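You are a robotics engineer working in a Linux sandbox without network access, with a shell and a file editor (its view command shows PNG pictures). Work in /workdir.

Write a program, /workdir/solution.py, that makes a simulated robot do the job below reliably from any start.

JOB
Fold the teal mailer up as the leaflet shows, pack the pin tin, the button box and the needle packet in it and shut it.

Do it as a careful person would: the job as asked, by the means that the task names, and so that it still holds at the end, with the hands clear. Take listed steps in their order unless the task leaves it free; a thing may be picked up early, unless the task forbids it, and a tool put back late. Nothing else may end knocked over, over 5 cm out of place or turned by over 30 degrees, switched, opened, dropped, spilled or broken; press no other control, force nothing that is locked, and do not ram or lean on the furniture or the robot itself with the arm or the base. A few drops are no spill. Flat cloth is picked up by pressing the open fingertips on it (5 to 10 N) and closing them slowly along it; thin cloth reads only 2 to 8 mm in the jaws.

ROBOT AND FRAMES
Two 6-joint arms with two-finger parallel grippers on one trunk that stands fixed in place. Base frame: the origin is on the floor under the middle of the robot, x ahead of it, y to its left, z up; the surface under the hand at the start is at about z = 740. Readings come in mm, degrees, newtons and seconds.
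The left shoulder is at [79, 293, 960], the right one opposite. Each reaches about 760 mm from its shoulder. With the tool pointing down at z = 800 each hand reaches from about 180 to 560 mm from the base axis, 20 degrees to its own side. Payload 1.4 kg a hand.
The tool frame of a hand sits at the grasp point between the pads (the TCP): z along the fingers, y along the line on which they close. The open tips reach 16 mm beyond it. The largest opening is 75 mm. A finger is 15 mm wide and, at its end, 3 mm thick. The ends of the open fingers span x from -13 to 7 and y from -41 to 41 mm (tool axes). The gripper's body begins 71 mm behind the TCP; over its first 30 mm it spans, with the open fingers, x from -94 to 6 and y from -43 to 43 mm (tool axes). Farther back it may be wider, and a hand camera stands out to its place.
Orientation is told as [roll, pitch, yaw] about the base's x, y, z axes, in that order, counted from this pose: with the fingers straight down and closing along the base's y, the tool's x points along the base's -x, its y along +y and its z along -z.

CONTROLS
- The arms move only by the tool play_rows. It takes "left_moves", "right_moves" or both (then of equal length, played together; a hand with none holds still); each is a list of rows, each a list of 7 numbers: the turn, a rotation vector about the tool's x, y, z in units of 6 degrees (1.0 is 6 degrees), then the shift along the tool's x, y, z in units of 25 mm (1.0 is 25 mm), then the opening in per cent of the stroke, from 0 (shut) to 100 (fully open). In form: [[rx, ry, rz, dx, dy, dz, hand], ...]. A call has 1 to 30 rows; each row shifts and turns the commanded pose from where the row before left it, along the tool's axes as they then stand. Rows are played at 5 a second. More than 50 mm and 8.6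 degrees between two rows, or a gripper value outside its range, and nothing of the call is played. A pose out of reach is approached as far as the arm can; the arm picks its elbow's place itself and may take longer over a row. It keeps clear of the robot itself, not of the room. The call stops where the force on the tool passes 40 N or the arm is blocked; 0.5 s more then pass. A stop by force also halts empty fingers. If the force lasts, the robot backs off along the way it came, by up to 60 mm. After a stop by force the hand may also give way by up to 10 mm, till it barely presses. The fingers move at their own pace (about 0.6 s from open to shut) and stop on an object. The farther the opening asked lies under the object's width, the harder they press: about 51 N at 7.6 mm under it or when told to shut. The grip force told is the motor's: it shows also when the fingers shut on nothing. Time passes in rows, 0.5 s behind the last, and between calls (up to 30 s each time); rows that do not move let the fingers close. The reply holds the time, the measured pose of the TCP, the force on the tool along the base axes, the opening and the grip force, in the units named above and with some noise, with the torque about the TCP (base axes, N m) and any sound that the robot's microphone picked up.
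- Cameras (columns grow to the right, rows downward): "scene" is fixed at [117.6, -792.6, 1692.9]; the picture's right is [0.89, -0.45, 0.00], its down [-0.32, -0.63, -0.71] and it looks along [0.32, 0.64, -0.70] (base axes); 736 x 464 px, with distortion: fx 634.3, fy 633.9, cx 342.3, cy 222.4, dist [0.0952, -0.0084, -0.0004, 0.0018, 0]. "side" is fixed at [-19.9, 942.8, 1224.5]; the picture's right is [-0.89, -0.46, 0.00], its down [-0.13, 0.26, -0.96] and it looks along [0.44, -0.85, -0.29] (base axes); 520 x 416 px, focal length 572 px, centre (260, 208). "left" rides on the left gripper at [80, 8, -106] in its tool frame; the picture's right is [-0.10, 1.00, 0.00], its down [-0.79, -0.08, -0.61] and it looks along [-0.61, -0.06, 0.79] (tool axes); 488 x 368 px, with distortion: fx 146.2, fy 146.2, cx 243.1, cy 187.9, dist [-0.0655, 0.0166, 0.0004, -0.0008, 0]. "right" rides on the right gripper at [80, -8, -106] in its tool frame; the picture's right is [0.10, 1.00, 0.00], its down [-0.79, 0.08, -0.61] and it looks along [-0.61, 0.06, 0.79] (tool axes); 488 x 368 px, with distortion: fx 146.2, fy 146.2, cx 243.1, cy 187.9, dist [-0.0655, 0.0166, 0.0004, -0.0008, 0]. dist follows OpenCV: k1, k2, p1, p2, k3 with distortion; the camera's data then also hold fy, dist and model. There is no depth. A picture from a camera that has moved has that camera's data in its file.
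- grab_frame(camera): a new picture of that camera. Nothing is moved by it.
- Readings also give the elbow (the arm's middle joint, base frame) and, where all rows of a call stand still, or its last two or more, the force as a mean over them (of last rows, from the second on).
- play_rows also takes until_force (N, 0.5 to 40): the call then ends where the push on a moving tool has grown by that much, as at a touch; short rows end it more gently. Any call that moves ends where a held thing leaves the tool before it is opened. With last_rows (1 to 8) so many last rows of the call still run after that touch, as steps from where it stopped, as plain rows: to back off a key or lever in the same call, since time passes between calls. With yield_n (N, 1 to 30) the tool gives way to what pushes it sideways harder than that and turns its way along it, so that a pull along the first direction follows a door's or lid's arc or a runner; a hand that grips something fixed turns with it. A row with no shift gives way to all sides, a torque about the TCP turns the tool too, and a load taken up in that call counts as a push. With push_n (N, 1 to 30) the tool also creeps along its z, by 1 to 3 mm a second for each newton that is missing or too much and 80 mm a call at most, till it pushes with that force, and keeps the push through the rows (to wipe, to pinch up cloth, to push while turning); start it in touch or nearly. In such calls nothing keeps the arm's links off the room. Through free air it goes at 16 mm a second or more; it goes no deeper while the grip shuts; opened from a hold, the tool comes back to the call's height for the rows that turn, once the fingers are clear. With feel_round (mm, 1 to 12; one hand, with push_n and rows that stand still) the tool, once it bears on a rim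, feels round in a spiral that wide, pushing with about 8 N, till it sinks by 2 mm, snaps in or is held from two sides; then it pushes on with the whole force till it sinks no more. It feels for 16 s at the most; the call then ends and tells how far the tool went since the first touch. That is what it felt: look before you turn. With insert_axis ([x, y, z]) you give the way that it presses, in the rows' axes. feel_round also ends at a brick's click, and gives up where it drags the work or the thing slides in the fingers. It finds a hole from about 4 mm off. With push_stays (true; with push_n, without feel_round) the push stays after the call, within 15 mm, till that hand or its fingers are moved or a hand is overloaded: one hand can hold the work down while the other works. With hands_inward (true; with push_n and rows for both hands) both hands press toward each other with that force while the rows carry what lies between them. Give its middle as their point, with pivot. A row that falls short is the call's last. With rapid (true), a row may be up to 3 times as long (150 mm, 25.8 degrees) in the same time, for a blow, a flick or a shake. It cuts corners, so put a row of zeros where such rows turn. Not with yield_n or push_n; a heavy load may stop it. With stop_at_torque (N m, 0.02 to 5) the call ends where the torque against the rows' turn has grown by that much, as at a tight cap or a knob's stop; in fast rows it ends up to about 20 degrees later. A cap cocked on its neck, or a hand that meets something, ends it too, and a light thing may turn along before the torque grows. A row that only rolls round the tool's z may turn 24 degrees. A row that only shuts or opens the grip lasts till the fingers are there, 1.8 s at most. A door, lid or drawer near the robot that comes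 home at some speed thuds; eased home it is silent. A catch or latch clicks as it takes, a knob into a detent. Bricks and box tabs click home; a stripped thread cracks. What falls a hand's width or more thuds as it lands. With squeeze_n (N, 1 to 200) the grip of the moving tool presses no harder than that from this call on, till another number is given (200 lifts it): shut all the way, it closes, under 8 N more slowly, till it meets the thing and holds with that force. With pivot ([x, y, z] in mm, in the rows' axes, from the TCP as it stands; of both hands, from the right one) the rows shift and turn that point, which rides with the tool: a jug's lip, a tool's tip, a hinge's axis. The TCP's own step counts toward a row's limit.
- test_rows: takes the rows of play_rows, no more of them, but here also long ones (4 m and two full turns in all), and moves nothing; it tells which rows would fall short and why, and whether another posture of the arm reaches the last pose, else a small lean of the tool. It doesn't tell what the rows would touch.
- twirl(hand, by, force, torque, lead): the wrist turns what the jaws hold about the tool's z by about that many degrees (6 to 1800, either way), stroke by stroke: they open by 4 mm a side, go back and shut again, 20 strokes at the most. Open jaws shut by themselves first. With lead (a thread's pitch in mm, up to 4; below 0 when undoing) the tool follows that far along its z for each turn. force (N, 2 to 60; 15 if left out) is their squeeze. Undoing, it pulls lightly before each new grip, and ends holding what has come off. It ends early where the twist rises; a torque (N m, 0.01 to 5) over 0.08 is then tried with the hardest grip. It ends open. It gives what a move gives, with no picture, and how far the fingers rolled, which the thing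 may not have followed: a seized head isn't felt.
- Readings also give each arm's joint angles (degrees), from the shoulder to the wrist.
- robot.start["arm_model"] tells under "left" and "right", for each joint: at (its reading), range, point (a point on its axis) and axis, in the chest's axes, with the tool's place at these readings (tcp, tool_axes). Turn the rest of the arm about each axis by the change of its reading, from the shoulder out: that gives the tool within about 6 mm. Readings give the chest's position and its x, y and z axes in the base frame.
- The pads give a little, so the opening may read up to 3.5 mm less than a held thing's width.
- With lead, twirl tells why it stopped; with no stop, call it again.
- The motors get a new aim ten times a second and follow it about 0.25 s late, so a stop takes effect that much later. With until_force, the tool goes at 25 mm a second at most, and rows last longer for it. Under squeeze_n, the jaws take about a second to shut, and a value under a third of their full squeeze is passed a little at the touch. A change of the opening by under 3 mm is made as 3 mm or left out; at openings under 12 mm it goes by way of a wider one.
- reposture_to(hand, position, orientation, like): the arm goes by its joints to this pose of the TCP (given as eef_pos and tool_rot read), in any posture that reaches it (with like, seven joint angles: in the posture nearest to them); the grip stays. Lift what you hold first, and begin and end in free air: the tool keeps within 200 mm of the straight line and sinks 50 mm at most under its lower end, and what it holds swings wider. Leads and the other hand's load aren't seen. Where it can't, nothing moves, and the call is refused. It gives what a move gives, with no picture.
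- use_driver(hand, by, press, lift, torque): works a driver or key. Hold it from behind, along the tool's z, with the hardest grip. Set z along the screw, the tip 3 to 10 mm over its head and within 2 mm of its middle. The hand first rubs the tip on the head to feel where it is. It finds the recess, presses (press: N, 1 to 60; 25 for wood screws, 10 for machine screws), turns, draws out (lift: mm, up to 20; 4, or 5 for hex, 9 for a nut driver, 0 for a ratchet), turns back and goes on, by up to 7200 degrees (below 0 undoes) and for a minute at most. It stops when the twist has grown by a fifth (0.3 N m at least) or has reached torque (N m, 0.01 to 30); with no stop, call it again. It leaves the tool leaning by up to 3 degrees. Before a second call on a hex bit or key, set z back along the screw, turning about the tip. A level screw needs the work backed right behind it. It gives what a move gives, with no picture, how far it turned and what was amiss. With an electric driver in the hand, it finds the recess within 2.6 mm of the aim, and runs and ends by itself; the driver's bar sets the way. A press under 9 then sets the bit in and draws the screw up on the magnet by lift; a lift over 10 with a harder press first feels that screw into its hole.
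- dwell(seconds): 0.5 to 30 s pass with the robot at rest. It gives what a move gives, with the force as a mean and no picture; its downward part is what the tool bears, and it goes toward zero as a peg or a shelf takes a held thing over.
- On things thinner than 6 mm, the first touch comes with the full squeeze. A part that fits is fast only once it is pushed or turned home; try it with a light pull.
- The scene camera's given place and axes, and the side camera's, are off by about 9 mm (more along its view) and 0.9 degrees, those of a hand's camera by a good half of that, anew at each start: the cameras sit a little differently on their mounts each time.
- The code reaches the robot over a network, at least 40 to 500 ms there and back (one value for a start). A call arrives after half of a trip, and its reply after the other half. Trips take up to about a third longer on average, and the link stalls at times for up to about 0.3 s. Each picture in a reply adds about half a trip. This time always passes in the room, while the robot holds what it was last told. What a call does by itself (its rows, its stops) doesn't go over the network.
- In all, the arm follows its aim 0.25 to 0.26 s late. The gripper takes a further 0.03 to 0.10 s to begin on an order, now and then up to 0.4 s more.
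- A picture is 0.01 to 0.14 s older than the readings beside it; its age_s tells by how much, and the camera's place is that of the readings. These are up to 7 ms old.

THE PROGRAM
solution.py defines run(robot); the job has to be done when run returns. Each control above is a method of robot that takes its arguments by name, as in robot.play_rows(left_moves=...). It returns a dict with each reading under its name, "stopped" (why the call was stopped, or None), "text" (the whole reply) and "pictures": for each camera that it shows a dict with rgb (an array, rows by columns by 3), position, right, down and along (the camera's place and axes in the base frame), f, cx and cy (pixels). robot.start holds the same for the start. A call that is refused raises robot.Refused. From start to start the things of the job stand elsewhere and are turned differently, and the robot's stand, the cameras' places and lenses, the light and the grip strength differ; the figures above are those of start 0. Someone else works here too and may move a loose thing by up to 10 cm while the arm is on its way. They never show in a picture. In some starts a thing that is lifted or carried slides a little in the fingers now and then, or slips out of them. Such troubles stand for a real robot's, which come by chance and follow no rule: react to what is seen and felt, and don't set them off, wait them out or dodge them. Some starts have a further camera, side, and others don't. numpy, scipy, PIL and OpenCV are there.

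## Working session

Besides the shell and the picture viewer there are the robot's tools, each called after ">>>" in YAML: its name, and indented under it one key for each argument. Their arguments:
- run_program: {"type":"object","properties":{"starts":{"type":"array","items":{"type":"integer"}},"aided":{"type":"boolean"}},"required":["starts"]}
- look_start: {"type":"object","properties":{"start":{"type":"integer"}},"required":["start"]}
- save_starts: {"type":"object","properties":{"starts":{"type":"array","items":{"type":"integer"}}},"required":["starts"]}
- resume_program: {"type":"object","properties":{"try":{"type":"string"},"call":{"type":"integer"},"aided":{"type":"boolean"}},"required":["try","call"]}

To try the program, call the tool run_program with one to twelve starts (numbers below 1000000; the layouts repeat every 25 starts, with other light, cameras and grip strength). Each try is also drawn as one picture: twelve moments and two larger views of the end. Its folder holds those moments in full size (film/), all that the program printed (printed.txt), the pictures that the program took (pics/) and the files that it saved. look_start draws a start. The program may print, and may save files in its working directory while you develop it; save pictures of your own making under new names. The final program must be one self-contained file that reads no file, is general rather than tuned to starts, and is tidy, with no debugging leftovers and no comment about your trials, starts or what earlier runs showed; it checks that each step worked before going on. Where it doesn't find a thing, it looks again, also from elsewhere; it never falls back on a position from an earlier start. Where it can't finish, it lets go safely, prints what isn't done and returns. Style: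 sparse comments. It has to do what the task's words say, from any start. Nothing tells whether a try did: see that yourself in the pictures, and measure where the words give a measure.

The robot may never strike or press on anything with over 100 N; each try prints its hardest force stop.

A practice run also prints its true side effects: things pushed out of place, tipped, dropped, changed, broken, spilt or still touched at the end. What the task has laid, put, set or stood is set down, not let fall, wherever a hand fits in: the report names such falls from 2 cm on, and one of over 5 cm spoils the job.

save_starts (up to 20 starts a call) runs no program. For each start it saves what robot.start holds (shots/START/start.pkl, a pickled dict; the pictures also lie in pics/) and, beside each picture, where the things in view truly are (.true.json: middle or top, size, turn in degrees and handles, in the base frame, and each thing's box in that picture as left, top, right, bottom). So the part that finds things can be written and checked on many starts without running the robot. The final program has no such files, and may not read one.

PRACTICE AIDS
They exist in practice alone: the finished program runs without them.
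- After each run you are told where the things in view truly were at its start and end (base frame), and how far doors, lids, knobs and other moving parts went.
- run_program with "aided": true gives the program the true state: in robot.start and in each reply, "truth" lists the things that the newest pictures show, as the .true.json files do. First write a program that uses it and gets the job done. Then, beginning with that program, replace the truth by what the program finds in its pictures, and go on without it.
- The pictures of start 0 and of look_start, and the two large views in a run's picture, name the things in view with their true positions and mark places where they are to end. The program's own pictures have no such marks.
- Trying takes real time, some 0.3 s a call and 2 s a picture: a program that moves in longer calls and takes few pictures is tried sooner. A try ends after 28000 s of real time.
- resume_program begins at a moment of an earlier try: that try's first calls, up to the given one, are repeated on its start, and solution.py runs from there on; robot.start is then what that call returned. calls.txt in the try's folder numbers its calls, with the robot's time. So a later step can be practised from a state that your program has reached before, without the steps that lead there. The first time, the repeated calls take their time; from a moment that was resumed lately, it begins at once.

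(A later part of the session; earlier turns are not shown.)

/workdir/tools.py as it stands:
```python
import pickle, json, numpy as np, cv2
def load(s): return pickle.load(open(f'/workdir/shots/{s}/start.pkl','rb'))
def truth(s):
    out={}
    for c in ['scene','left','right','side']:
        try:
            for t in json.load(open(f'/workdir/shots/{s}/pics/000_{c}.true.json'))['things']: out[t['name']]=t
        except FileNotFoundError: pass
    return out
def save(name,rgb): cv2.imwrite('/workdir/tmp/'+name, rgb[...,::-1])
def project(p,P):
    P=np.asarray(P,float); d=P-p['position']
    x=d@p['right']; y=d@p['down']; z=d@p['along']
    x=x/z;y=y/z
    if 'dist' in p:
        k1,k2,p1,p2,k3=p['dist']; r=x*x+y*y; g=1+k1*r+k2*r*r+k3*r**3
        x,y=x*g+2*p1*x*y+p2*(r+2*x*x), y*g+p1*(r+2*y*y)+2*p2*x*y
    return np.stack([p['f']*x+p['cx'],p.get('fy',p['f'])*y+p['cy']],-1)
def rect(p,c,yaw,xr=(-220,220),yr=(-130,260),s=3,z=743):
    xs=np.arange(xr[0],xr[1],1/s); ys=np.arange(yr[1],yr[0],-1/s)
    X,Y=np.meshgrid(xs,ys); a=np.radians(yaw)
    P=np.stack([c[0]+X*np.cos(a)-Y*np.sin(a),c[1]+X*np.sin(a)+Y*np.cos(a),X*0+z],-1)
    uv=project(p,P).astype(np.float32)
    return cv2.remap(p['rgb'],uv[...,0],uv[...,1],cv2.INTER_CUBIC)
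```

```bash
cd /workdir && cat exp.py && cat src/h_job.py
```

```text
from dev import *
import tools
def layout(robot):
    c=[t['centre'] for t in robot.start['truth'] if t['name']=='teal mailer'][0]
    return min(range(25),key=lambda n:np.linalg.norm(np.subtract(tools.truth(n)['teal mailer']['centre'],c)))
FAULTS={}
class E1(Dev):
    def __init__(s,robot):
        s.faults=set(FAULTS.get(layout(robot),'').split()); super().__init__(robot)
    def fault(s,k):
        if k in s.faults: s.faults.remove(k); log('  FAULT',k); return True
    def pinch_side(s,arm):
        if s.fault('spring'+arm.name[0]): return s.work(arm,astride(arm.side,80))
        super().pinch_side(arm)
    def jaws(s,arm,opening,rest=3):
        if opening==9.6 and s.fault('wide'+arm.name[0]): opening=12
        super().jaws(arm,opening,rest)
    def lay_in(s,item,grip):
        p=item.place
        if item.name[0]=='b' and s.fault('offset'): item.place=(p[0]+11,p[1])
        try: super().lay_in(item,grip)
        finally: item.place=p
    def straighten(s,item,state):
        c=s.calls; super().straighten(item,state)
        if s.calls>c: s.look_inside(item)
    def work(s,arm,poses,*a,**k):
        if s.index==21 and a and np.ndim(a[0]) and list(a[0])==[42,55] and s.fault('shut'):
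            super().work(arm,[wedge(1,21,45,42),wedge(1,21,58,55),wedge(1,40,45,72),backed(wedge(1,60,40,72),50)],[42,55,72,72],step=8)
            s.wait(3); s.look(arm); raise Setback('test')
        super().work(arm,poses,*a,**k)
    def slip(s):
        o=s.left.opening; Dev.jaws(s,s.left,o+14,rest=3); Dev.jaws(s,s.left,o,rest=3)
    def bring(s,item,grip,T):
        k={'p':'pin','b':'but','n':'nee'}[item.name[0]]; ph='park' if s.index<6 else 'pack'
        if s.fault(f'{ph}0{k}'): s.slip()
        elif s.fault(f'{ph}1{k}'): s.travel(s.left,raised(blend(s.left.aim,T,.6),15)); s.slip()
        elif s.fault(f'{ph}2{k}'): s.travel(s.left,T); s.slip()
        super().bring(item,grip,T)
    def tuck_in(s,arm):
        super().tuck_in(arm)
    def move(s,arm,poses,*a,**k):
        if s.index==21 and not a and k.get('step')==6 and np.shape(poses)==(3,4,4) and s.fault('ajar'):
            super().move(arm,[poses[0],raised(poses[0],70)],step=8); s.wait(3); s.look(arm,from_behind=1.5); raise Setback('test')
        super().move(arm,poses,*a,**k)
    def set_down(s,item,grip,path):
        k={'p':'pin','b':'but','n':'nee'}[item.name[0]]; ph='park' if s.index<6 else 'pack'
        if s.fault(f'{ph}3{k}'):
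            s.move(s.left,path[0],step=12); raise Setback('test')
        super().set_down(item,grip,path)
    def travel(s,arm,goal,opening=None):
        if s.carried and s.index>13 and s.fault('astray'):
            v=arm.reading[:3,:3].T@np.array([-20,0,30.])/25
            s.note(s.robot.play_rows(left_moves=[[0,.8,0,*v,arm.opening/.75]]))
        super().travel(arm,goal,opening)
def late_run(robot,run,k,until):
    d=pickle.load(open(glob.glob(f'/workdir/runs/{run}*')[0]+f'/state{k:02d}.pkl','rb'))
    g=E1.__new__(E1); g.__dict__.update(d); g.robot=Spy(robot,g); g.pics=[]; g.faults=set()
    old=g.items; g.items=[Item(i.name,i.colour,i.length,i.width,i.place) for i in old]
    Rig.note(g,robot.start)
    for a in g.arms: a.command=a.reading; a.opening=a.width
    g.settle(); g.seen_by=None
    g.until,g.patience,g.fails=until,4,0
    try: g.carry_out()
    except KeyboardInterrupt: log('cut at',g.t,g.calls)
    except Exception: log(traceback.format_exc())
    g.dump()
STACK={}
class E2(E1):
    """stack: one item is set down on another; blind: the other's place is misremembered"""
    def __init__(s,robot): s.case=STACK[layout(robot)]; super().__init__(robot)
    def stack(s):
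        mode,top,low,dx,dy,yaw=s.case; top,low=s.items[top],s.items[low]
        grip,_=s.plan_parking(top); slot=placement(low.state+[dx,dy,0,0,0,0])@turn(Z*yaw)
        if s.grip_room(top,raised(slot@turn(Z*180),20),grip,cKDTree(np.zeros((1,3))))>s.grip_room(top,raised(slot,20),grip,cKDTree(np.zeros((1,3)))): slot=slot@turn(Z*180)
        if mode=='blind':
            low.state=low.state+[0,-90,0,0,0,0]; plan=s.plan_parking
            def once(item): del s.plan_parking; return grip,slot
            s.plan_parking=once; s.attempt('blind park',s.park,top); log('  items',s.titems); return
        s.pick(top,grip,60); T=raised(slot@grip,16); s.bring(top,grip,raised(T,45)); s.set_down(top,grip,[raised(T,22),raised(T,.5)]); s.move(s.left,raised(T,60),step=15)
        top.state=state_of(slot); s.go_home(s.left); s.picture(s.left); log('  stacked',s.titems)
        for it in sorted((top,low),key=s.items.index): s.attempt('retake '+it.name,s.retake,it)
        s.go_home(s.left); s.picture(s.left); log('  items',s.titems)
    def retake(s,item): s.get_at(item); s.park(item)
    def save(s): pass
    def steps(s): return Job.steps(s)[:4]+[('stack',s.stack)]
# ---------------------------------------------------------------- the job

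PIN_FOR_BACK = tool([0, -25, CARD / 2], lean(0, -28), X)
PIN_FOR_FRONT = tool([25, 13, CARD / 2], lean(0, 7), X)
PACKING_GRIPS = [item_grip(yaw, 22) for yaw in (0, 180)]
SETTING_TIME = 8  # a crease that is held so long keeps about 0.6 of its fold


class Job(Bench):
    def over(self, T):
        """A pose over a grip from which the camera looks down on it."""
        return raised(T, max(55, TABLE + 145 - (T @ self.left.mount)[2, 3]))

    def grip_room(self, item, T, grip, things):
        """Room for the hand at an item and over it, and for the camera's view of it."""
        hand = T @ grip
        sight = np.linspace((self.over(hand) @ self.left.mount)[:3, 3], raised(T, 25)[:3, 3], 15)
        room = self.clearance(self.left, [hand, self.over(hand), raised(hand, 80)], self.span(item, grip) + 12, things)
        return min(room, max(0, things.query(sight)[0].min() - 12))

    def span(self, item, grip):
        return item.width if abs(grip[1, 1]) > 0.5 else item.length

    def check_neighbours(self, item, view, place):
        """Notes other items that have been moved near a place."""
        near = self.free_top() & (np.linalg.norm(GRID - place, axis=-1) < 110)
        for other in self.items:
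            state = None if other is item or other.state is None else find_item(other, [view], near)
            if state is not None and np.linalg.norm((state - other.state)[:2]) > 10:
                other.state = state

    def search(self, item):
        """Looks about the table for an item, then closely from above. Returns its shape and state."""
        arm = self.left
        places = [] if item.state is None else [item.state[:3]]
        for place in places + [[self.near + 170, self.left_end - y, TABLE] for y in (130, 380)]:
            for view in self.glances(arm, around(place, 60), 270, arm.aim, 2):
                shape, state = find_either_way(item, view, self.free_top())
                if shape:
                    view, = self.glances(arm, around(state[:3], 40), 220, arm.aim, 1,
                                         lambda eye: 2 * unit(eye - state[:3])[2])
                    self.check_neighbours(item, view, state[:3])
                    closer = find_either_way(item, view, self.free_top())
                    return closer if closer[0] else (shape, state)
        raise Setback(f"the {item.name} is not to be seen")

    def shove(self, item, shape, state, heights, length):
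        """Strokes shut fingers across an item, from a height to a height, toward the most room."""
        things, options = self.things(item), []
        for yaw, way, leaning in product(range(0, 360, 90 if shape is item else 180), (1, -1), (10, 25, 40)):
            foot = raised(placement(state), -shape.height / 2) @ turn(Z * yaw)
            start = -(shape.length if yaw % 180 else shape.width) / 2 - 16
            track = (start, 70), (start, heights[0]), (start + length, heights[1]), (start + length - 8, 70)
            stroke = [foot @ tool([0, way * y, z], lean(leaning, 0), X) for y, z in track]
            landing = item.points(state) + foot[:3, 1] * way * (length - 10)
            rooms = np.array([self.clearance(self.left, stroke, 0, things), things.query(landing)[0].min(),
                              2 * (landing[:, 0].min() - self.near), 2 * (self.left_end - landing[:, 1].max()),
                              self.table_margins(landing)[0].min()])
            options.append((np.logaddexp.reduce(-np.r_[rooms, 30] / 7) + leaning / 100, stroke))
        stroke = min(options, key=lambda option: option[0])[1]
        self.travel(self.left, stroke[0], 0)
        self.move(self.left, stroke[1], step=12)
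        self.left.true_up()
        self.move(self.left, stroke[2:], step=6)

    def locate(self, item):
        """Finds an item, and tips it over if it stands on its edge."""
        for _ in range(3):
            shape, state = self.search(item)
            if shape is item:
                return state
            self.shove(item, shape, state, (shape.height - 15, shape.height), 30)
        raise Setback(f"the {item.name} does not lie flat")

    def get_at(self, item):
        """An item that could not be taken is swept off what it may lie on, or else pushed into the open."""
        if item.state is None or item.misses > 1:
            item.state = self.locate(item)
        if item.misses > 1:
            self.shove(item, item, item.state, [9 if item.misses % 2 else 22] * 2, 60)
            item.state = self.locate(item)

    def pick(self, item, grip, height):
        arm = self.left
        item.misses += 1
        for _ in range(3):
            self.travel(arm, self.over(placement(item.state) @ grip), min(75, self.span(item, grip) + 18))
            last, (shape, state) = item.state, find_either_way(item, self.picture(arm), self.free_top())
            if shape is not item:
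                state = self.locate(item)
                self.travel(arm, self.over(placement(last) @ grip))
            state[3] = last[3] + wrap(state[3] - last[3], 180)
            item.state = state
            if np.linalg.norm((state - last)[:4]) < 12:
                break
            if self.grip_room(item, placement(state), grip, self.things(item)) < 2:
                raise Setback(f"the {item.name} has been moved")
        T = placement(item.state) @ grip
        self.lift(item, grip, T, [raised(T, height)])

    def lift(self, item, grip, T, way_up):
        self.move(self.left, raised(T, 22), step=12)
        self.left.true_up()
        self.move(self.left, T, step=10)
        self.jaws(self.left, self.span(item, grip) - 5, rest=4)
        self.check_hold(item, grip)
        item.state, item.misses, self.carried = None, 0, (item, grip, T)
        self.move(self.left, way_up, step=15, rest=0)
        self.check_hold(item, grip)

    def check_hold(self, item, grip):
        if self.left.width < self.span(item, grip) - 4.2 or self.left.squeeze < 4:
            raise Setback(f"the fingers do not hold the {item.name}")

    def bring(self, item, grip, T):
        self.travel(self.left, T)
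        self.check_hold(item, grip)

    def set_down(self, item, grip, path):
        self.move(self.left, path[0], step=12)
        self.left.true_up()
        self.check_hold(item, grip)
        self.move(self.left, path[1:], step=7)
        self.jaws(self.left, self.span(item, grip) + 5)
        self.carried = None

    def put_at(self, item, grip, T):
        self.bring(item, grip, raised(T, 40))
        self.set_down(item, grip, [raised(T, 22), raised(T, 0.5)])
        self.move(self.left, raised(T, 45), step=15)

    def packing_room(self, item, T, things):
        return max(self.grip_room(item, T, grip, things) for grip in PACKING_GRIPS)

    def is_handy(self, item):
        return self.packing_room(item, placement(item.state), self.things(item)) > 6

    def in_lane(self, points):
        """Whether points lie where the left side flap and the hand under it need room."""
        return bool(((abs(points[:, 0] - 410) < 65) & (points[:, 1] < 200)).any())

    def plan_parking(self, item):
        """A grip, and a slot from which the item can be packed."""
        things, start = self.things(item), placement(item.state)
        grips = [(min(12, self.grip_room(item, start, item_grip(yaw, leaning), things)) - leaning / 15 - yaw % 180 / 30,
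                  item_grip(yaw, leaning)) for yaw in (0, 90, 180, 270) for leaning in (10, 22, 35, 47)]
        slots = [np.array([x, self.left_end - y, TABLE + item.HEIGHT / 2, yaw, 0, 0]) for y in (42, 90)
                 for x in np.arange(max(self.near + 45, 270), 610, 15) for yaw in (0, 90, 180, 270)]
        slots = [(state[1] / 4 - state[3] % 180 / 30 - np.linalg.norm((state - item.state)[:2]) / 60
                  - 9 * self.in_lane(item.points(state)), placement(state))
                 for state in slots if things.query(item.points(state))[0].min() > 14
                 and self.table_margins(item.points(state))[0].min() > 15]
        grips, slots = [sorted(options, key=lambda option: -option[0]) for options in (grips, slots)]
        for least in (9, 3, -3):
            for grip in [grip for merit, grip in grips[:6] if merit > min(least, grips[0][0]) - 9]:
                for _, slot in slots:
                    if min(self.grip_room(item, slot, grip, things), self.packing_room(item, slot, things)) > least:
                        return grip, slot
        item.misses += 1
        raise Setback(f"no place for the {item.name}")

    def park(self, item):
        grip, slot = self.plan_parking(item)
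        self.pick(item, grip, 40)
        self.bring(item, grip, self.over(slot @ grip))
        self.check_neighbours(item, self.picture(self.left), slot[:3, 3])
        if self.things().query(item.points(state_of(slot)))[0].min() < 8:
            raise Setback("its place has been taken")
        self.put_at(item, grip, slot @ grip)
        item.state = state_of(slot)

    def put_aside(self, item):
        """Lays an item along the table's left end, unless it is out of the way and easy to take."""
        self.get_at(item)
        outline = item.points(item.state)
        if outline[:, 1].min() < self.left_end - 95 or self.in_lane(outline) or not self.is_handy(item):
            self.park(item)

    def lay_out(self):
        """Slides the blank till its lid points to the right and both hands have room."""
        left, right = self.arms
        plans = [(right, tuck_lift_path(8)[1::3] + [behind(225, 75, 55), behind(250, 69, 63), lid_grip(5, 27),
                                                    lid_grip(154, 75)], 20, PIN_FOR_BACK),
                 (left, [PIN_FOR_BACK, before(100, 44, 62), front_grip(30), front_grip(90)], 30, lid_grip(88, 50)),
                 (left, [before(75, 50, 52), front_push(150)[0]], 0, PIN_FOR_FRONT),
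                 (right, [PIN_FOR_FRONT, backed(PIN_FOR_FRONT, 130)], 0, front_push(90)[0]),
                 (left, [wall_grip(1, 10)], 30, None)]
        self.find_blank_again(left)
        for strokes in range(10):
            place, gain = self.best_place(plans, 180, allowed=self.confined)
< truncated lines 276-434 >
...@ raised(entry[0][0], 60), entry[0][1])
            self.expect(side_angles(side, 90, 87, 92))
            self.work(arm, *zip(*entry), step=10)
        self.work(arm, *zip(*path[6:]), step=8)

    def fold_side(self, arm):
        side, wall = arm.side, ("outer wall", arm.side)
        clicks = self.clicks_before.setdefault(side, self.clicks)
        self.prepare(arm, [raised(under_side(side)[0], 60), under_side(side)[0], astride(side, 80), on_side(side)]
                     + [T for T, _ in side_path(side)[1::2]], 25)
        if self.clicks == clicks:
            self.roll_side(arm)
            self.pinch_side(arm)
        self.look(arm)
        if self.angle(wall) < 75:
            self.clicks_before[side] = self.clicks
            raise Setback("the side wall springs open")
        self.box = creased(self.box, side_angles(side, 48, 50, 62))
        self.expect(side_angles(side, 90, 87, 92))
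        self.press_side(arm)
        if self.clicks == clicks:
            raise Setback("the side wall does not lock")
        self.press_side(arm)
        self.locked |= side_angles(side, 90, 92, 88)
        self.locked |= {("front ear", side): 90, ("back ear", side): 90, "front": 89, "back": 89}
        self.box, self.expected = creased(self.box, self.locked), {}

    def pinch_side(self, arm):
        """Closes the double wall, then strokes the inner wall down in a lighter pinch, so its tab finds the slot."""
        side, clicks = arm.side, self.clicks
        self.work(arm, astride(side, 14), step=4, rest=0)
        for light in (9.6, 9.2, 9.6, 8.8):
            self.work(arm, [astride(side, 17), astride(side, 20)], [22, 16], step=4)
            lower = pose(Z * np.clip((arm.aim - arm.pose)[2, 3] + 2, -6, 0))
            self.move(arm, lower @ arm.aim, step=4, rest=0)
            for opening in (8.2, 7):
                self.jaws(arm, opening, rest=7)
                closed = arm.width < 9.5
                self.jaws(arm, 14)
                if closed:
                    break
            for slack in (0, 0, 0.4, 0.8):
                self.jaws(arm, light + slack, rest=7)
                if arm.squeeze < 12:
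                    break
                self.jaws(arm, 14)
            self.move(arm, arm.loaded(lower @ self.frame @ astride(side, 8), -8 * Z), step=3)
            self.work(arm, astride(side, 10), 25, rest=3)
            if self.clicks > clicks:
                break
        self.work(arm, astride(side, 80))

    def press_side(self, arm):
        """Presses on the wall's top, which clicks the tab home."""
        top = on_side(arm.side)
        self.travel(arm, self.frame @ raised(top, 25), 0)
        self.approach(arm, raised(top, 9))
        self.move(arm, arm.loaded(self.frame @ top, -14 * Z), step=4, rest=3)
        self.work(arm, [top, raised(top, 25)], step=10, rest=0)

    def make_room_to_pack(self):
        left = self.left
        if left.hold is None:
            self.take_wall(left)
        hands = [raised(packing_pose(item, *item.place), height) for item in self.items for height in (0, 80)]
        self.arrange(left, [(left, hands, 40, None)], 90)
        self.let_go(left)

    def look_inside(self, item):
        """Whether the item's colour shows in the mailer, and its state there if that can be told."""
        def steep(eye):
            return 2 * unit(eye - self.box[:3] + self.frame[:3, 1] * 50)[2]

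        rim = apply(self.frame, [[66 * x, 42 * y, WALL] for x, y in ((1, 1), (-1, 1), (-1, -1), (1, -1))])
        floor = (abs(apply(inv(self.frame), GRID)[..., :2]) < [70, 45]).all(-1)
        for view in self.glances(self.left, rim, 190, self.left.aim, 2, steep):
            mask = cv2.fillPoly(np.zeros(view.rgb.shape[:2], np.uint8), [view.project(rim).astype(np.int32)], 1)
            if (view.evidence[item.colour][mask > 0] > 0).sum() > 80:
                frame, state = self.register(view), find_item(item, [view], floor, CARD)
                return True, None if frame is None or state is None else state_of(inv(frame) @ placement(state))
        return False, None

    def lay_in(self, item, grip):
        """Lowers the held item clear of the walls and of its neighbour, and slides it into its place."""
        arm, T = self.left, packing_pose(item, *item.place)
        aside, inward = pose(5 * (item.place[0] > 0) * X), pose(-8 * np.sign(item.place[1]) * Y)
        self.bring(item, grip, self.frame @ raised(inward @ T, 80))
        self.seen_by = None
        if self.register(self.picture(arm)) is None:
            self.look(arm)
            self.bring(item, grip, self.frame @ raised(inward @ T, 80))
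        self.set_down(item, grip, self.frame @ [raised(inward @ aside @ T, 26), raised(aside @ T, 20),
                                                raised(aside @ T, 3), raised(T, 1)])
        self.work(arm, [raised(T, 18), raised(inward @ T, 80)], step=15)

    def straighten(self, item, state):
        """Takes an item up again that lies in the way of the wings, the tuck or the other items."""
        arm, corners = self.left, item.points(state)
        if abs(corners[:, 0]).max() < 60 and corners[:, 1].min() > -42 and np.linalg.norm(state[:2] - item.place) < 14:
            return
        T = packing_pose(item, *state[:2], wrap(state[3], 180))
        above = raised(pose(-8 * np.sign(state[1]) * Y) @ T, 80)
        if self.clearance(arm, self.frame @ [T, raised(T, 22), above], item.width + 8, self.things()) > 0:
            item.retakes += 1
            self.travel(arm, self.frame @ above, item.width + 8)
            self.lift(item, PACKING_GRIPS[0], self.frame @ T, self.frame @ [raised(T, 22), above])
            self.lay_in(item, PACKING_GRIPS[0])

    def pack(self, item):
        self.go_home(self.right)
        self.look(self.left)
        inside, state = self.look_inside(item) if item.state is None else (False, None)
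        if not inside:
            self.get_at(item)
            if not self.is_handy(item) and self.things(item).query(item.points(item.state))[0].min() < 12:
                self.make_room_to_pack()
                self.look(self.left)
            if not self.is_handy(item):
                self.park(item)
            things = self.things(item)
            grip = max(PACKING_GRIPS, key=lambda grip: self.grip_room(item, placement(item.state), grip, things))
            self.pick(item, grip, 80)
            self.lay_in(item, grip)
            inside, state = self.look_inside(item)
        if not inside:
            raise Setback(f"the {item.name} is not in the mailer")
        if state is not None and item.retakes < 2:
            self.straighten(item, state)

    def fold_wing(self, arm):
        side, name = arm.side, ("wing", arm.side)
        start = backed(wing_grip(side, 90, -39, 0), 50)
        self.prepare(arm, [raised(start, 50), start] + [wing_grip(side, 90, -39, a) for a in (0, 55, 110, 160)], 25,
                     90 - 30 * side)
        back, lid, angle = self.angle("back"), self.angle("lid"), self.angle(name)
        T = wing_grip(side, back, lid, angle)
        self.travel(arm, self.frame @ raised(backed(T, 50), 50), 41)
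        self.approach(arm, backed(T, 50))
        self.work(arm, T, step=14)
        self.grip_card(arm)
        self.expect({name: 95, "lid": -39})
        self.work(arm, [wing_grip(side, back, lid + t * (-39 - lid), angle + t * (160 - angle))
                        for t in np.linspace(0.125, 1, 8)], step=11)
        self.wait(SETTING_TIME)
        self.work(arm, [wing_grip(side, back, -39, a) for a in (140, 120, 100)], step=12)
        self.check_grip(arm)
        self.jaws(arm, 22)
        T = wing_grip(side, back, -39, 100)
        self.work(arm, [backed(T, 45), raised(backed(T, 60), 50)])
        self.look(arm)
        if self.angle(name) < 84:
            raise Setback("the wing does not stay in")

    def closing_poses(self, side):
        start = backed(tuck_grip(side, 90, -39, 0), 45)
        return ([raised(start, 30), start] + [tuck_grip(side, 90, -39 - 56 * t, 141 * t) for t in (0, 0.5, 1)]
                + [backed(tuck_grip(side, 90, -40, 85), 45), backed(wedge(side, 136, -7, 72), 45),
                   wedge(side, 92, 40, 72), wedge(side, 92, 15, 20), wedge(side, 21, 32, 30), wedge(side, 0, 88, 55)])

    def fold_tuck(self, arm):
        """Folds the tuck to a little under a right angle: then it presses on the front wall and holds the lid."""
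        side = arm.side
        self.prepare(arm, self.closing_poses(side), 40, 90 + 15 * side)
        back, lid, angle = self.angle("back"), self.angle("lid"), self.angle("tuck")
        T = tuck_grip(side, back, lid, angle)
        self.travel(arm, self.frame @ raised(backed(T, 45), 30), 38)
        self.approach(arm, backed(T, 45))
        self.work(arm, T, step=14)
        self.grip_card(arm)
        self.expect({"tuck": 83, "lid": -44})
        self.work(arm, [tuck_grip(side, back, lid + t * (-95 - lid), angle + t * (141 - angle))
                        for t in np.linspace(0.1, 1, 10)], step=12)
        self.wait(SETTING_TIME)
        self.work(arm, [tuck_grip(side, back, *angles) for angles in ((-75, 113), (-55, 93), (-40, 85))], step=12)
        self.check_grip(arm)
        self.jaws(arm, 22)
        self.work(arm, backed(tuck_grip(side, back, -40, 85), 45))
        self.look(arm)
        if self.angle("tuck") < 70:
            raise Setback("the tuck does not stay in")

    def tuck_in(self, arm):
        """Carries the lid down in a pinch that keeps the tuck bent till it is behind the front wall."""
        def at(lift, tilt, opening):
            return wedge(side, lift, tilt, opening, leaning)

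        def pinched(*stages):
            return zip(*[(at(lift, tilt, wedge_opening(tilt, tuck)), wedge_opening(tilt, tuck))
                         for lift, tilt, tuck in stages])

        side, other = arm.side, arm.other
        if self.angle("lid") < -10:
            self.prepare(arm, self.closing_poses(side), 40, 90 + 15 * side)
        stop = [pose(shift) @ backstop(other.side) for shift in ([0, 20, 50], 12 * Y, 0 * Y)] * (other.hold is None)
        if stop:
            self.go_home(arm)
            self.travel(other, self.frame @ stop[0], 0)
            self.approach(other, stop[1])
            self.work(other, stop[2], step=5)
        leaning = max((30, 36, 42, 48), key=lambda a: min(12, arm.solve(self.frame @ wedge(side, 21, 32, 30, a))[1]))
        lift = 180 - self.angle("back") - self.angle("lid")
        start = np.clip(lift, 21, 92)
        heading = max(lift, start + 42)
        T = at(lift + 7, heading - lift - 7, 72)
        self.travel(arm, self.frame @ raised(backed(T, 45), 30), 72)
        self.approach(arm, backed(T, 45))
        self.work(arm, T, step=14)
        self.expect({"lid": 88, "tuck": 88})
        self.work(arm, [at(now, heading - now, 72) for now in np.linspace(lift, start, 4)], step=12)
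        way_down = [(now, 37 - 0.24 * now, 122) for now in (start, 80, 65, 50, 35, 28, 21) if now <= start]
        self.work(arm, *pinched((start, 42, 95), (start, 32, 110), way_down[0]), step=8, rest=2)
        if not stop:
            self.let_go(other)
        self.work(arm, *pinched(*way_down), step=8)
        self.work(arm, [at(21, 45, 42), at(21, 58, 55)], [42, 55], step=8)
        self.work(arm, [at(14, 70, 55), at(7, 82, 55), at(0, 88, 55)], step=6)
        if stop:
            self.work(other, stop[1::-1], step=10)
            self.go_home(other)

    def shut(self, arm):
        self.look(arm, from_behind=1.5 * (self.angle("lid") > 0))
        if self.angle("lid") < 60:
            self.tuck_in(arm)
        else:
            self.travel(arm, self.frame @ raised(wedge(arm.side, 0, 88, 55), 70), 55)
            self.work(arm, wedge(arm.side, 0, 88, 55), step=6)
        T = arm.aim
        self.move(arm, arm.loaded(T, -10 * Z), step=4, rest=3)
        self.move(arm, [T, raised(T, 70)], step=10)
        self.expect({"lid": 88, "tuck": 88})
        self.wait(3)
        self.look(arm, from_behind=1.5)
        if self.angle("lid") < 81:
            raise Setback("the lid does not stay shut")

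    def withdraw(self):
        """Frees both hands, whatever they were doing."""
        carried, self.carried, self.seen_by = self.carried, None, None
        if carried:
            with suppress(Setback, self.robot.Refused):
                self.check_hold(*carried[:2])
                self.move(self.left, self.within_reach(self.left, raised(self.left.aim, 40)), step=12)
                self.put_at(*carried)
        for arm in sorted(self.arms, key=lambda arm: arm.hold is not None):
            arm.hold = None
            with suppress(Setback, self.robot.Refused):
                self.move(arm, arm.pose, arm.opening if arm.width < 1 else min(75, arm.width + 14), step=6, rest=3)
                for shift in (lambda T: backed(T, 40), lambda T: raised(backed(T, 10), 50)):
                    if self.things().query(arm.spheres(arm.aim, arm.opening)[:, :3])[0].min() < 25:
                        self.move(arm, self.within_reach(arm, shift(arm.aim)), step=12)
            with suppress(Setback, self.robot.Refused):
                self.go_home(arm)
            if np.linalg.norm((arm.reading - arm.command)[:3, 3]) > 8:
                arm.command = arm.reading

    def steps(self):
        left, right = self.arms
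        return [("find the mailer", self.survey),
                *[(f"put the {item.name} aside", self.put_aside, item) for item in self.items],
                ("lay the blank out", self.lay_out),
                ("fold the back wall", self.fold_back_wall),
                ("fold the front wall", self.fold_front_wall),
                *[(f"fold the {arm.name} {wall} ear", self.fold_ear, arm, wall)
                  for arm, wall in ((right, "front"), (right, "back"), (left, "back"), (left, "front"))],
                *[(f"roll and lock the {arm.name} side wall", self.fold_side, arm) for arm in (left, right)],
                ("place the mailer for packing", self.make_room_to_pack),
                *[(f"pack the {item.name}", self.pack, item) for item in self.items],
                *[(f"fold the {arm.name} wing", self.fold_wing, arm) for arm in (right, left)],
                ("fold the tuck", self.fold_tuck, left),
                ("shut the lid", self.shut, left)]

    def attempt(self, name, step, *arguments):
        for _ in range(6):
            try:
                step(*arguments)
                return True
            except (Setback, self.robot.Refused) as setback:
                print(f"Could not {name}: {setback}.")
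                self.withdraw()
        return False

    def carry_out(self):
        steps = self.steps()
        while steps and self.attempt(*steps[0]):
            steps.pop(0)
        self.withdraw()
        if steps:
            print("Not done: " + "; ".join(name for name, *_ in steps) + ".")
        else:
            print("The mailer is folded, packed and shut.")


def run(robot):
    Job(robot).carry_out()
```

>>> run_program:
  starts: [55,50,67,71,82]
  aided: true

```text
start 55: the program ran to its end; ended at 264 s after 123 calls; force stops 0; side effects: none; picture: runs/097_start55/film.png
truly, at the start (base frame, mm): teal mailer middle [399.0, -184.0, 741.0], turned -25.0 degrees; pin tin middle [296.0, 61.0, 748.0], turned -51.0 degrees; teal mailer inside top [400.0, -180.0, 743.0], turned -25.0 degrees; button box middle [286.0, -37.0, 748.0], turned -134.0 degrees; needle packet middle [382.0, 109.0, 748.0], turned 174.0 degrees; teal mailer front wall middle [367.0, -250.0, 741.0], turned to 0.0 degrees (shut 90.0, open 0.0); teal mailer left front ear middle [282.0, -208.0, 741.0], turned to -0.0 degrees (shut 90.0, open 0.0); teal mailer right front ear middle [453.0, -290.0, 741.0], turned to -0.0 degrees (shut 90.0, open 0.0); teal mailer left outer wall middle [303.0, -138.0, 741.0], turned to -0.0 degrees (shut 90.0, open 0.0); teal mailer right outer wall middle [494.0, -229.0, 741.0], turned to -0.0 degrees (shut 90.0, open 0.0); teal mailer back wall middle [430.0, -117.0, 741.0], turned to -0.0 degrees (shut 90.0, open 0.0); teal mailer left wall top middle [275.0, -125.0, 741.0], turned to -0.0 degrees (shut 90.0, open 0.0); teal mailer right wall top middle [522.0, -242.0, 741.0], turned to -0.0 degrees (shut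 90.0, open 0.0); teal mailer left back ear middle [344.0, -77.0, 741.0], turned to 0.0 degrees (shut 90.0, open 0.0); teal mailer right back ear middle [515.0, -159.0, 741.0], turned to 0.0 degrees (shut 90.0, open 0.0); teal mailer left inner wall middle [248.0, -112.0, 741.0], turned to -0.0 degrees (shut 90.0, open 0.0)
truly, at the end (base frame, mm): teal mailer middle [399.0, -184.0, 741.0], turned -25.0 degrees; pin tin middle [508.0, 144.0, 748.0], turned -1.0 degrees; teal mailer inside top [400.0, -180.0, 743.0], turned -25.0 degrees; button box middle [315.0, 144.0, 748.0], turned 91.0 degrees; needle packet middle [389.0, 141.0, 748.0], turned 180.0 degrees; ribbon reel middle [358.0, -545.0, 778.0], turned 0.0 degrees; ribbon reel middle [304.0, -545.0, 778.0], turned 0.0 degrees; ribbon reel middle [412.0, -545.0, 778.0], turned 0.0 degrees; reel holder middle [412.0, -545.0, 747.0], turned 0.0 degrees; ribbon reel middle [466.0, -545.0, 778.0], turned 0.0 degrees; teal mailer front wall middle [367.0, -250.0, 741.0], turned to 0.0 degrees (shut 90.0, open 0.0); teal mailer right front ear middle [453.0, -290.0, 741.0], turned to -0.0 degrees (shut 90.0, open 0.0); ribbon reel middle [520.0, -545.0, 778.0], turned 0.0 degrees; teal mailer left lid wing middle [383.0, -14.0, 741.0], turned to 0.0 degrees (shut 90.0, open 0.0); teal mailer left front ear middle [282.0, -208.0, 741.0], turned to -0.0 degrees (shut 90.0, open 0.0); teal mailer tuck flap middle [491.0, 11.0, 741.0], turned to -0.0 degrees (shut 90.0, open 0.0)
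truly, parts that move: teal mailer front wall turns from 90 (shut) to 0 (open) degrees: 0 at the start, 0 to 0 on the way, 0 at the end; teal mailer left front ear turns from 90 (shut) to 0 (open) degrees: -0 at the start, -0 to -0 on the way, -0 at the end; teal mailer right front ear turns from 90 (shut) to 0 (open) degrees: -0 at the start, -0 to -0 on the way, -0 at the end; teal mailer left outer wall turns from 90 (shut) to 0 (open) degrees: -0 at the start, -0 to -0 on the way, -0 at the end; teal mailer right outer wall turns from 90 (shut) to 0 (open) degrees: -0 at the start, -0 to -0 on the way, -0 at the end; teal mailer back wall turns from 90 (shut) to 0 (open) degrees: -0 at the start, -0 to -0 on the way, -0 at the end; teal mailer left wall top turns from 90 (shut) to 0 (open) degrees: -0 at the start, -0 to -0 on the way, -0 at the end; teal mailer right wall top turns from 90 (shut) to 0 (open) degrees: -0 at the start, -0 to -0 on the way, -0 at the end

start 50: the program ran to its end; ended at 324 s after 164 calls; force stops 0; side effects: none; picture: runs/097_start50/film.png
truly, at the start (base frame, mm): teal mailer middle [440.0, -161.0, 741.0], turned -28.0 degrees; pin tin middle [525.0, 182.0, 748.0], turned -11.0 degrees; teal mailer inside top [442.0, -157.0, 743.0], turned -28.0 degrees; button box middle [343.0, 78.0, 748.0], turned -169.0 degrees; needle packet middle [424.0, 98.0, 748.0], turned 112.0 degrees; teal mailer front wall middle [406.0, -226.0, 741.0], turned to 0.0 degrees (shut 90.0, open 0.0); teal mailer left front ear middle [322.0, -181.0, 741.0], turned to -0.0 degrees (shut 90.0, open 0.0); teal mailer left outer wall middle [346.0, -111.0, 741.0], turned to -0.0 degrees (shut 90.0, open 0.0); teal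 mailer left wall top middle [319.0, -97.0, 741.0], turned to -0.0 degrees (shut 90.0, open 0.0); teal mailer left lid wing middle [431.0, 9.0, 741.0], turned to 0.0 degrees (shut 90.0, open 0.0); teal mailer right front ear middle [491.0, -269.0, 741.0], turned to -0.0 degrees (shut 90.0, open 0.0); teal mailer left inner wall middle [292.0, -83.0, 741.0], turned to -0.0 degrees (shut 90.0, open 0.0); teal mailer left back ear middle [390.0, -52.0, 741.0], turned to 0.0 degrees (shut 90.0, open 0.0); teal mailer back wall middle [474.0, -95.0, 741.0], turned to -0.0 degrees (shut 90.0, open 0.0); teal mailer right outer wall middle [534.0, -210.0, 741.0], turned to -0.0 degrees (shut 90.0, open 0.0); teal mailer right wall top middle [561.0, -224.0, 741.0], turned to -0.0 degrees (shut 90.0, open 0.0)
truly, at the end (base frame, mm): teal mailer middle [440.0, -161.0, 741.0], turned -28.0 degrees; pin tin middle [509.0, 183.0, 748.0], turned 0.0 degrees; teal mailer inside top [442.0, -157.0, 743.0], turned -28.0 degrees; button box middle [340.0, 187.0, 748.0], turned -180.0 degrees; needle packet middle [417.0, 187.0, 748.0], turned 180.0 degrees; ribbon reel middle [404.0, -495.0, 778.0], turned 0.0 degrees; ribbon reel middle [458.0, -495.0, 778.0], turned 0.0 degrees; teal mailer front wall middle [406.0, -226.0, 741.0], turned to 0.0 degrees (shut 90.0, open 0.0); teal mailer right front ear middle [491.0, -269.0, 741.0], turned to -0.0 degrees (shut 90.0, open 0.0); ribbon reel middle [512.0, -495.0, 778.0], turned 0.0 degrees; teal mailer left front ear middle [322.0, -181.0, 741.0], turned to -0.0 degrees (shut 90.0, open 0.0); reel holder middle [512.0, -495.0, 747.0], turned 0.0 degrees; ribbon reel middle [566.0, -495.0, 778.0], turned 0.0 degrees; teal mailer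 left lid wing middle [431.0, 9.0, 741.0], turned to 0.0 degrees (shut 90.0, open 0.0); teal mailer right outer wall middle [534.0, -210.0, 741.0], turned to -0.0 degrees (shut 90.0, open 0.0); teal mailer left outer wall middle [346.0, -111.0, 741.0], turned to -0.0 degrees (shut 90.0, open 0.0)
truly, parts that move: teal mailer front wall turns from 90 (shut) to 0 (open) degrees: 0 at the start, 0 to 0 on the way, 0 at the end; teal mailer left front ear turns from 90 (shut) to 0 (open) degrees: -0 at the start, -0 to -0 on the way, -0 at the end; teal mailer left outer wall turns from 90 (shut) to 0 (open) degrees: -0 at the start, -0 to -0 on the way, -0 at the end; teal mailer left wall top turns from 90 (shut) to 0 (open) degrees: -0 at the start, -0 to -0 on the way, -0 at the end; teal mailer left lid wing turns from 90 (shut) to 0 (open) degrees: 0 at the start, 0 to 0 on the way, 0 at the end; teal mailer right front ear turns from 90 (shut) to 0 (open) degrees: -0 at the start, -0 to -0 on the way, -0 at the end; teal mailer left inner wall turns from 90 (shut) to 0 (open) degrees: -0 at the start, -0 to -0 on the way, -0 at the end; teal mailer left back ear turns from 90 (shut) to 0 (open) degrees: 0 at the start, 0 to 0 on the way, 0 at the end

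start 67: the program ran to its end; ended at 234 s after 118 calls; force stops 0; side effects: none; picture: runs/097_start67/film.png
truly, at the start (base frame, mm): teal mailer middle [420.0, -114.0, 741.0], turned -109.0 degrees; pin tin middle [425.0, 141.0, 748.0], turned 113.0 degrees; teal mailer inside top [424.0, -116.0, 743.0], turned -109.0 degrees; button box middle [654.0, 162.0, 748.0], turned -17.0 degrees; needle packet middle [516.0, 133.0, 748.0], turned -153.0 degrees; teal mailer front wall middle [351.0, -90.0, 741.0], turned to 0.0 degrees (shut 90.0, open 0.0); teal mailer right front ear middle [321.0, -180.0, 741.0], turned to -0.0 degrees (shut 90.0, open 0.0); teal mailer left front ear middle [383.0, -1.0, 741.0], turned to -0.0 degrees (shut 90.0, open 0.0); teal mailer right outer wall middle [385.0, -214.0, 741.0], turned to -0.0 degrees (shut 90.0, open 0.0); teal mailer right wall top middle [375.0, -243.0, 741.0], turned to -0.0 degrees (shut 90.0, open 0.0); teal mailer left outer wall middle [455.0, -14.0, 741.0], turned to -0.0 degrees (shut 90.0, open 0.0); teal mailer back wall middle [490.0, -139.0, 741.0], turned to -0.0 degrees (shut 90.0, open 0.0); teal mailer right inner wall middle [365.0, -272.0, 741.0], turned to -0.0 degrees (shut 90.0, open 0.0); teal mailer left wall top middle [466.0, 15.0, 741.0], turned to -0.0 degrees (shut 90.0, open 0.0); teal mailer right back ear middle [457.0, -228.0, 741.0], turned to 0.0 degrees (shut 90.0, open 0.0); teal mailer left back ear middle [520.0, -49.0, 741.0], turned to 0.0 degrees (shut 90.0, open 0.0)
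truly, at the end (base frame, mm): teal mailer middle [420.0, -114.0, 741.0], turned -109.0 degrees; pin tin middle [375.0, 235.0, 748.0], turned -179.0 degrees; teal mailer inside top [424.0, -116.0, 743.0], turned -109.0 degrees; button box middle [595.0, 235.0, 748.0], turned 1.0 degrees; needle packet middle [448.0, 235.0, 748.0], turned 180.0 degrees; teal mailer right inner wall middle [365.0, -272.0, 741.0], turned to -0.0 degrees (shut 90.0, open 0.0); ribbon reel middle [404.0, -445.0, 778.0], turned 0.0 degrees; teal mailer right wall top middle [375.0, -243.0, 741.0], turned to -0.0 degrees (shut 90.0, open 0.0); teal mailer right outer wall middle [385.0, -214.0, 741.0], turned to -0.0 degrees (shut 90.0, open 0.0); ribbon reel middle [458.0, -445.0, 778.0], turned 0.0 degrees; teal mailer right front ear middle [321.0, -180.0, 741.0], turned to -0.0 degrees (shut 90.0, open 0.0); teal mailer right back ear middle [457.0, -228.0, 741.0], turned to 0.0 degrees (shut 90.0, open 0.0); ribbon reel middle [512.0, -445.0, 778.0], turned 0.0 degrees; reel holder middle [512.0, -445.0, 747.0], turned 0.0 degrees; teal mailer right lid wing middle [530.0, -245.0, 741.0], turned to 0.0 degrees (shut 90.0, open 0.0); teal mailer front wall middle [351.0, -90.0, 741.0], turned to 0.0 degrees (shut 90.0, open 0.0)
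truly, parts that move: teal mailer front wall turns from 90 (shut) to 0 (open) degrees: 0 at the start, 0 to 0 on the way, 0 at the end; teal mailer right front ear turns from 90 (shut) to 0 (open) degrees: -0 at the start, -0 to -0 on the way, -0 at the end; teal mailer left front ear turns from 90 (shut) to 0 (open) degrees: -0 at the start, -0 to -0 on the way, -0 at the end; teal mailer right outer wall turns from 90 (shut) to 0 (open) degrees: -0 at the start, -0 to -0 on the way, -0 at the end; teal mailer right wall top turns from 90 (shut) to 0 (open) degrees: -0 at the start, -0 to -0 on the way, -0 at the end; teal mailer left outer wall turns from 90 (shut) to 0 (open) degrees: -0 at the start, -0 to -0 on the way, -0 at the end; teal mailer back wall turns from 90 (shut) to 0 (open) degrees: -0 at the start, -0 to -0 on the way, -0 at the end; teal mailer right inner wall turns from 90 (shut) to 0 (open) degrees: -0 at the start, -0 to -0 on the way, -0 at the end

start 71: the program ran to its end; ended at 211 s after 91 calls; force stops 0; side effects: none; picture: runs/097_start71/film.png
truly, at the start (base frame, mm): teal mailer middle [273.0, -124.0, 741.0], turned -98.0 degrees; pin tin middle [339.0, 127.0, 748.0], turned 3.0 degrees; teal mailer inside top [277.0, -124.0, 743.0], turned -98.0 degrees; button box middle [434.0, 53.0, 748.0], turned -173.0 degrees; needle packet middle [441.0, 133.0, 748.0], turned -112.0 degrees; teal mailer right back ear middle [331.0, -228.0, 741.0], turned to 0.0 degrees (shut 90.0, open 0.0); teal mailer back wall middle [346.0, -134.0, 741.0], turned to -0.0 degrees (shut 90.0, open 0.0); teal mailer left inner wall middle [297.0, 41.0, 741.0], turned to -0.0 degrees (shut 90.0, open 0.0); teal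 mailer right lid wing middle [406.0, -231.0, 741.0], turned to 0.0 degrees (shut 90.0, open 0.0); teal mailer lid middle [418.0, -145.0, 741.0], turned to -0.0 degrees (shut 90.0, open 0.0); teal mailer left wall top middle [293.0, 12.0, 741.0], turned to -0.0 degrees (shut 90.0, open 0.0); teal mailer right outer wall middle [258.0, -229.0, 741.0], turned to -0.0 degrees (shut 90.0, open 0.0); teal mailer right wall top middle [253.0, -259.0, 741.0], turned to -0.0 degrees (shut 90.0, open 0.0); teal mailer left outer wall middle [288.0, -19.0, 741.0], turned to -0.0 degrees (shut 90.0, open 0.0); teal mailer right inner wall middle [249.0, -289.0, 741.0], turned to -0.0 degrees (shut 90.0, open 0.0); teal mailer left back ear middle [358.0, -40.0, 741.0], turned to 0.0 degrees (shut 90.0, open 0.0)
truly, at the end (base frame, mm): teal mailer middle [273.0, -124.0, 741.0], turned -98.0 degrees; pin tin middle [507.0, 188.0, 748.0], turned 0.0 degrees; teal mailer inside top [277.0, -124.0, 743.0], turned -98.0 degrees; button box middle [312.0, 183.0, 748.0], turned -91.0 degrees; needle packet middle [429.0, 189.0, 748.0], turned 0.0 degrees; ribbon reel middle [362.0, -495.0, 778.0], turned 0.0 degrees; ribbon reel middle [308.0, -495.0, 778.0], turned 0.0 degrees; ribbon reel middle [416.0, -495.0, 778.0], turned 0.0 degrees; ribbon reel middle [254.0, -495.0, 778.0], turned 0.0 degrees; teal mailer right inner wall middle [249.0, -289.0, 741.0], turned to -0.0 degrees (shut 90.0, open 0.0); reel holder middle [362.0, -495.0, 747.0], turned 0.0 degrees; teal mailer right wall top middle [253.0, -259.0, 741.0], turned to -0.0 degrees (shut 90.0, open 0.0); teal mailer right back ear middle [331.0, -228.0, 741.0], turned to 0.0 degrees (shut 90.0, open 0.0); ribbon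 reel middle [470.0, -495.0, 778.0], turned 0.0 degrees; teal mailer right lid wing middle [406.0, -231.0, 741.0], turned to 0.0 degrees (shut 90.0, open 0.0); teal mailer right outer wall middle [258.0, -229.0, 741.0], turned to -0.0 degrees (shut 90.0, open 0.0)
truly, parts that move: teal mailer right back ear turns from 90 (shut) to 0 (open) degrees: 0 at the start, 0 to 0 on the way, 0 at the end; teal mailer back wall turns from 90 (shut) to 0 (open) degrees: -0 at the start, -0 to -0 on the way, -0 at the end; teal mailer left inner wall turns from 90 (shut) to 0 (open) degrees: -0 at the start, -0 to -0 on the way, -0 at the end; teal mailer right lid wing turns from 90 (shut) to 0 (open) degrees: 0 at the start, 0 to 0 on the way, 0 at the end; teal mailer lid turns from 90 (shut) to 0 (open) degrees: -0 at the start, -0 to -0 on the way, -0 at the end; teal mailer left wall top turns from 90 (shut) to 0 (open) degrees: -0 at the start, -0 to -0 on the way, -0 at the end; teal mailer right outer wall turns from 90 (shut) to 0 (open) degrees: -0 at the start, -0 to -0 on the way, -0 at the end; teal mailer right wall top turns from 90 (shut) to 0 (open) degrees: -0 at the start, -0 to -0 on the way, -0 at the end

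start 82: the program ran to its end; ended at 214 s after 89 calls; force stops 0; side effects: none; picture: runs/097_start82/film.png
truly, at the start (base frame, mm): teal mailer middle [447.0, -123.0, 741.0], turned -91.0 degrees; pin tin middle [559.0, 164.0, 748.0], turned 76.0 degrees; teal mailer inside top [451.0, -123.0, 743.0], turned -91.0 degrees; button box middle [554.0, 65.0, 748.0], turned 162.0 degrees; needle packet middle [635.0, 152.0, 748.0], turned -76.0 degrees; teal mailer front wall middle [373.0, -122.0, 741.0], turned to 0.0 degrees (shut 90.0, open 0.0); teal mailer right front ear middle [372.0, -217.0, 741.0], turned to -0.0 degrees (shut 90.0, open 0.0); teal mailer left front ear middle [377.0, -27.0, 741.0], turned to -0.0 degrees (shut 90.0, open 0.0); teal mailer left inner wall middle [451.0, 43.0, 741.0], turned to -0.0 degrees (shut 90.0, open 0.0); teal mailer right outer wall middle [444.0, -229.0, 741.0], turned to -0.0 degrees (shut 90.0, open 0.0); teal mailer left wall top middle [450.0, 13.0, 741.0], turned to -0.0 degrees (shut 90.0, open 0.0); teal mailer left outer wall middle [449.0, -17.0, 741.0], turned to -0.0 degrees (shut 90.0, open 0.0); teal mailer right wall top middle [444.0, -260.0, 741.0], turned to -0.0 degrees (shut 90.0, open 0.0); teal mailer right inner wall middle [443.0, -290.0, 741.0], turned to -0.0 degrees (shut 90.0, open 0.0); teal mailer back wall middle [521.0, -125.0, 741.0], turned to -0.0 degrees (shut 90.0, open 0.0); teal mailer right back ear middle [517.0, -220.0, 741.0], turned to 0.0 degrees (shut 90.0, open 0.0)
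truly, at the end (base frame, mm): teal mailer middle [447.0, -123.0, 741.0], turned -91.0 degrees; pin tin middle [554.0, 198.0, 748.0], turned -1.0 degrees; teal mailer inside top [451.0, -123.0, 743.0], turned -91.0 degrees; button box middle [476.0, 196.0, 748.0], turned 180.0 degrees; needle packet middle [390.0, 199.0, 748.0], turned 180.0 degrees; ribbon reel middle [404.0, -495.0, 778.0], turned 0.0 degrees; teal mailer right inner wall middle [443.0, -290.0, 741.0], turned to -0.0 degrees (shut 90.0, open 0.0); ribbon reel middle [458.0, -495.0, 778.0], turned 0.0 degrees; teal mailer right wall top middle [444.0, -260.0, 741.0], turned to -0.0 degrees (shut 90.0, open 0.0); teal mailer right front ear middle [372.0, -217.0, 741.0], turned to -0.0 degrees (shut 90.0, open 0.0); teal mailer right outer wall middle [444.0, -229.0, 741.0], turned to -0.0 degrees (shut 90.0, open 0.0); ribbon reel middle [512.0, -495.0, 778.0], turned 0.0 degrees; reel holder middle [512.0, -495.0, 747.0], turned 0.0 degrees; teal mailer left inner wall middle [451.0, 43.0, 741.0], turned to -0.0 degrees (shut 90.0, open 0.0); teal mailer right back ear middle [517.0, -220.0, 741.0], turned to 0.0 degrees (shut 90.0, open 0.0); teal mailer front wall middle [373.0, -122.0, 741.0], turned to 0.0 degrees (shut 90.0, open 0.0)
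truly, parts that move: teal mailer front wall turns from 90 (shut) to 0 (open) degrees: 0 at the start, 0 to 0 on the way, 0 at the end; teal mailer right front ear turns from 90 (shut) to 0 (open) degrees: -0 at the start, -0 to -0 on the way, -0 at the end; teal mailer left front ear turns from 90 (shut) to 0 (open) degrees: -0 at the start, -0 to -0 on the way, -0 at the end; teal mailer left inner wall turns from 90 (shut) to 0 (open) degrees: -0 at the start, -0 to -0 on the way, -0 at the end; teal mailer right outer wall turns from 90 (shut) to 0 (open) degrees: -0 at the start, -0 to -0 on the way, -0 at the end; teal mailer left wall top turns from 90 (shut) to 0 (open) degrees: -0 at the start, -0 to -0 on the way, -0 at the end; teal mailer left outer wall turns from 90 (shut) to 0 (open) degrees: -0 at the start, -0 to -0 on the way, -0 at the end; teal mailer right wall top turns from 90 (shut) to 0 (open) degrees: -0 at the start, -0 to -0 on the way, -0 at the end
```

```bash
cd /workdir && for s in 55 50 67 71 82; do echo == $s; grep -E "stacked|shove|neighbour|items|!!|Could|==|Trace|Error" runs/097_start$s/log.txt | cut -c1-260; done
```

```text
== 55
!! Could not put the pin tin aside: the pin tin has been moved.
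  stacked {'pin tin': (508.0, 144.0, 748.0, -1.0, 0), 'button box': (377.0, 109.0, 757.0, 90.0, 23), 'needle packet': (388.0, 139.0, 748.0, 180.0, 0), 'ribbon reel': (520.0, -545.0, 778.0, 0.0, 90), 'reel holder': (412.0, -545.0, 747.0, 0.0, 0), 'reel rod': (3
  items {'pin tin': (508.0, 144.0, 748.0, -1.0, 0), 'button box': (315.0, 144.0, 748.0, 91.0, 0), 'needle packet': (389.0, 141.0, 748.0, 180.0, 0), 'ribbon reel': (520.0, -545.0, 778.0, 0.0, 90), 'reel holder': (412.0, -545.0, 747.0, 0.0, 0), 'reel rod': (350.
!! The mailer is folded, packed and shut.
== 50
  stacked {'pin tin': (347.0, 180.0, 764.0, 21.0, 0), 'button box': (345.0, 188.0, 748.0, 180.0, 0), 'needle packet': (417.0, 187.0, 748.0, 180.0, 0), 'ribbon reel': (566.0, -495.0, 778.0, 0.0, 90), 'reel holder': (512.0, -495.0, 747.0, 0.0, 0), 'reel rod': (4
  neighbour but 343,188 -> 504,190,87 err 19.5,-0.6,-88 z803 tilt0
!! Could not retake pin tin: its place has been taken.
  neighbour but 504,190 -> 346,186,88 err 22.6,-4.6,89 z804 tilt0
!! Could not retake pin tin: its place has been taken.
!! Could not retake button box: the button box has been moved.
  items {'pin tin': (509.0, 183.0, 748.0, 0.0, 0), 'button box': (340.0, 187.0, 748.0, -180.0, 0), 'needle packet': (417.0, 187.0, 748.0, 180.0, 0), 'ribbon reel': (566.0, -495.0, 778.0, 0.0, 90), 'reel holder': (512.0, -495.0, 747.0, 0.0, 0), 'reel rod': (450
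!! The mailer is folded, packed and shut.
== 67
  stacked {'pin tin': (421.0, 237.0, 748.0, -180.0, 0), 'button box': (595.0, 235.0, 748.0, 1.0, 0), 'needle packet': (447.0, 228.0, 764.0, -180.0, 0), 'ribbon reel': (566.0, -445.0, 778.0, 0.0, 90), 'reel holder': (512.0, -445.0, 747.0, 0.0, 0), 'reel rod': (
  items {'pin tin': (375.0, 235.0, 748.0, -179.0, 0), 'button box': (595.0, 235.0, 748.0, 1.0, 0), 'needle packet': (448.0, 235.0, 748.0, 180.0, 0), 'ribbon reel': (566.0, -445.0, 778.0, 0.0, 90), 'reel holder': (512.0, -445.0, 747.0, 0.0, 0), 'reel rod': (450
!! The mailer is folded, packed and shut.
== 71
  neighbour nee 435,98 -> 429,188,-1 err -0.1,-1.4,-1 z748 tilt0
!! Could not blind park: its place has been taken.
Traceback (most recent call last):
TypeError: 'NoneType' object is not subscriptable
== 82
  neighbour but 482,106 -> 479,195,-0 err 2.9,-1.0,-0 z748 tilt0
!! Could not blind park: its place has been taken.
Traceback (most recent call last):
TypeError: 'NoneType' object is not subscriptable
```

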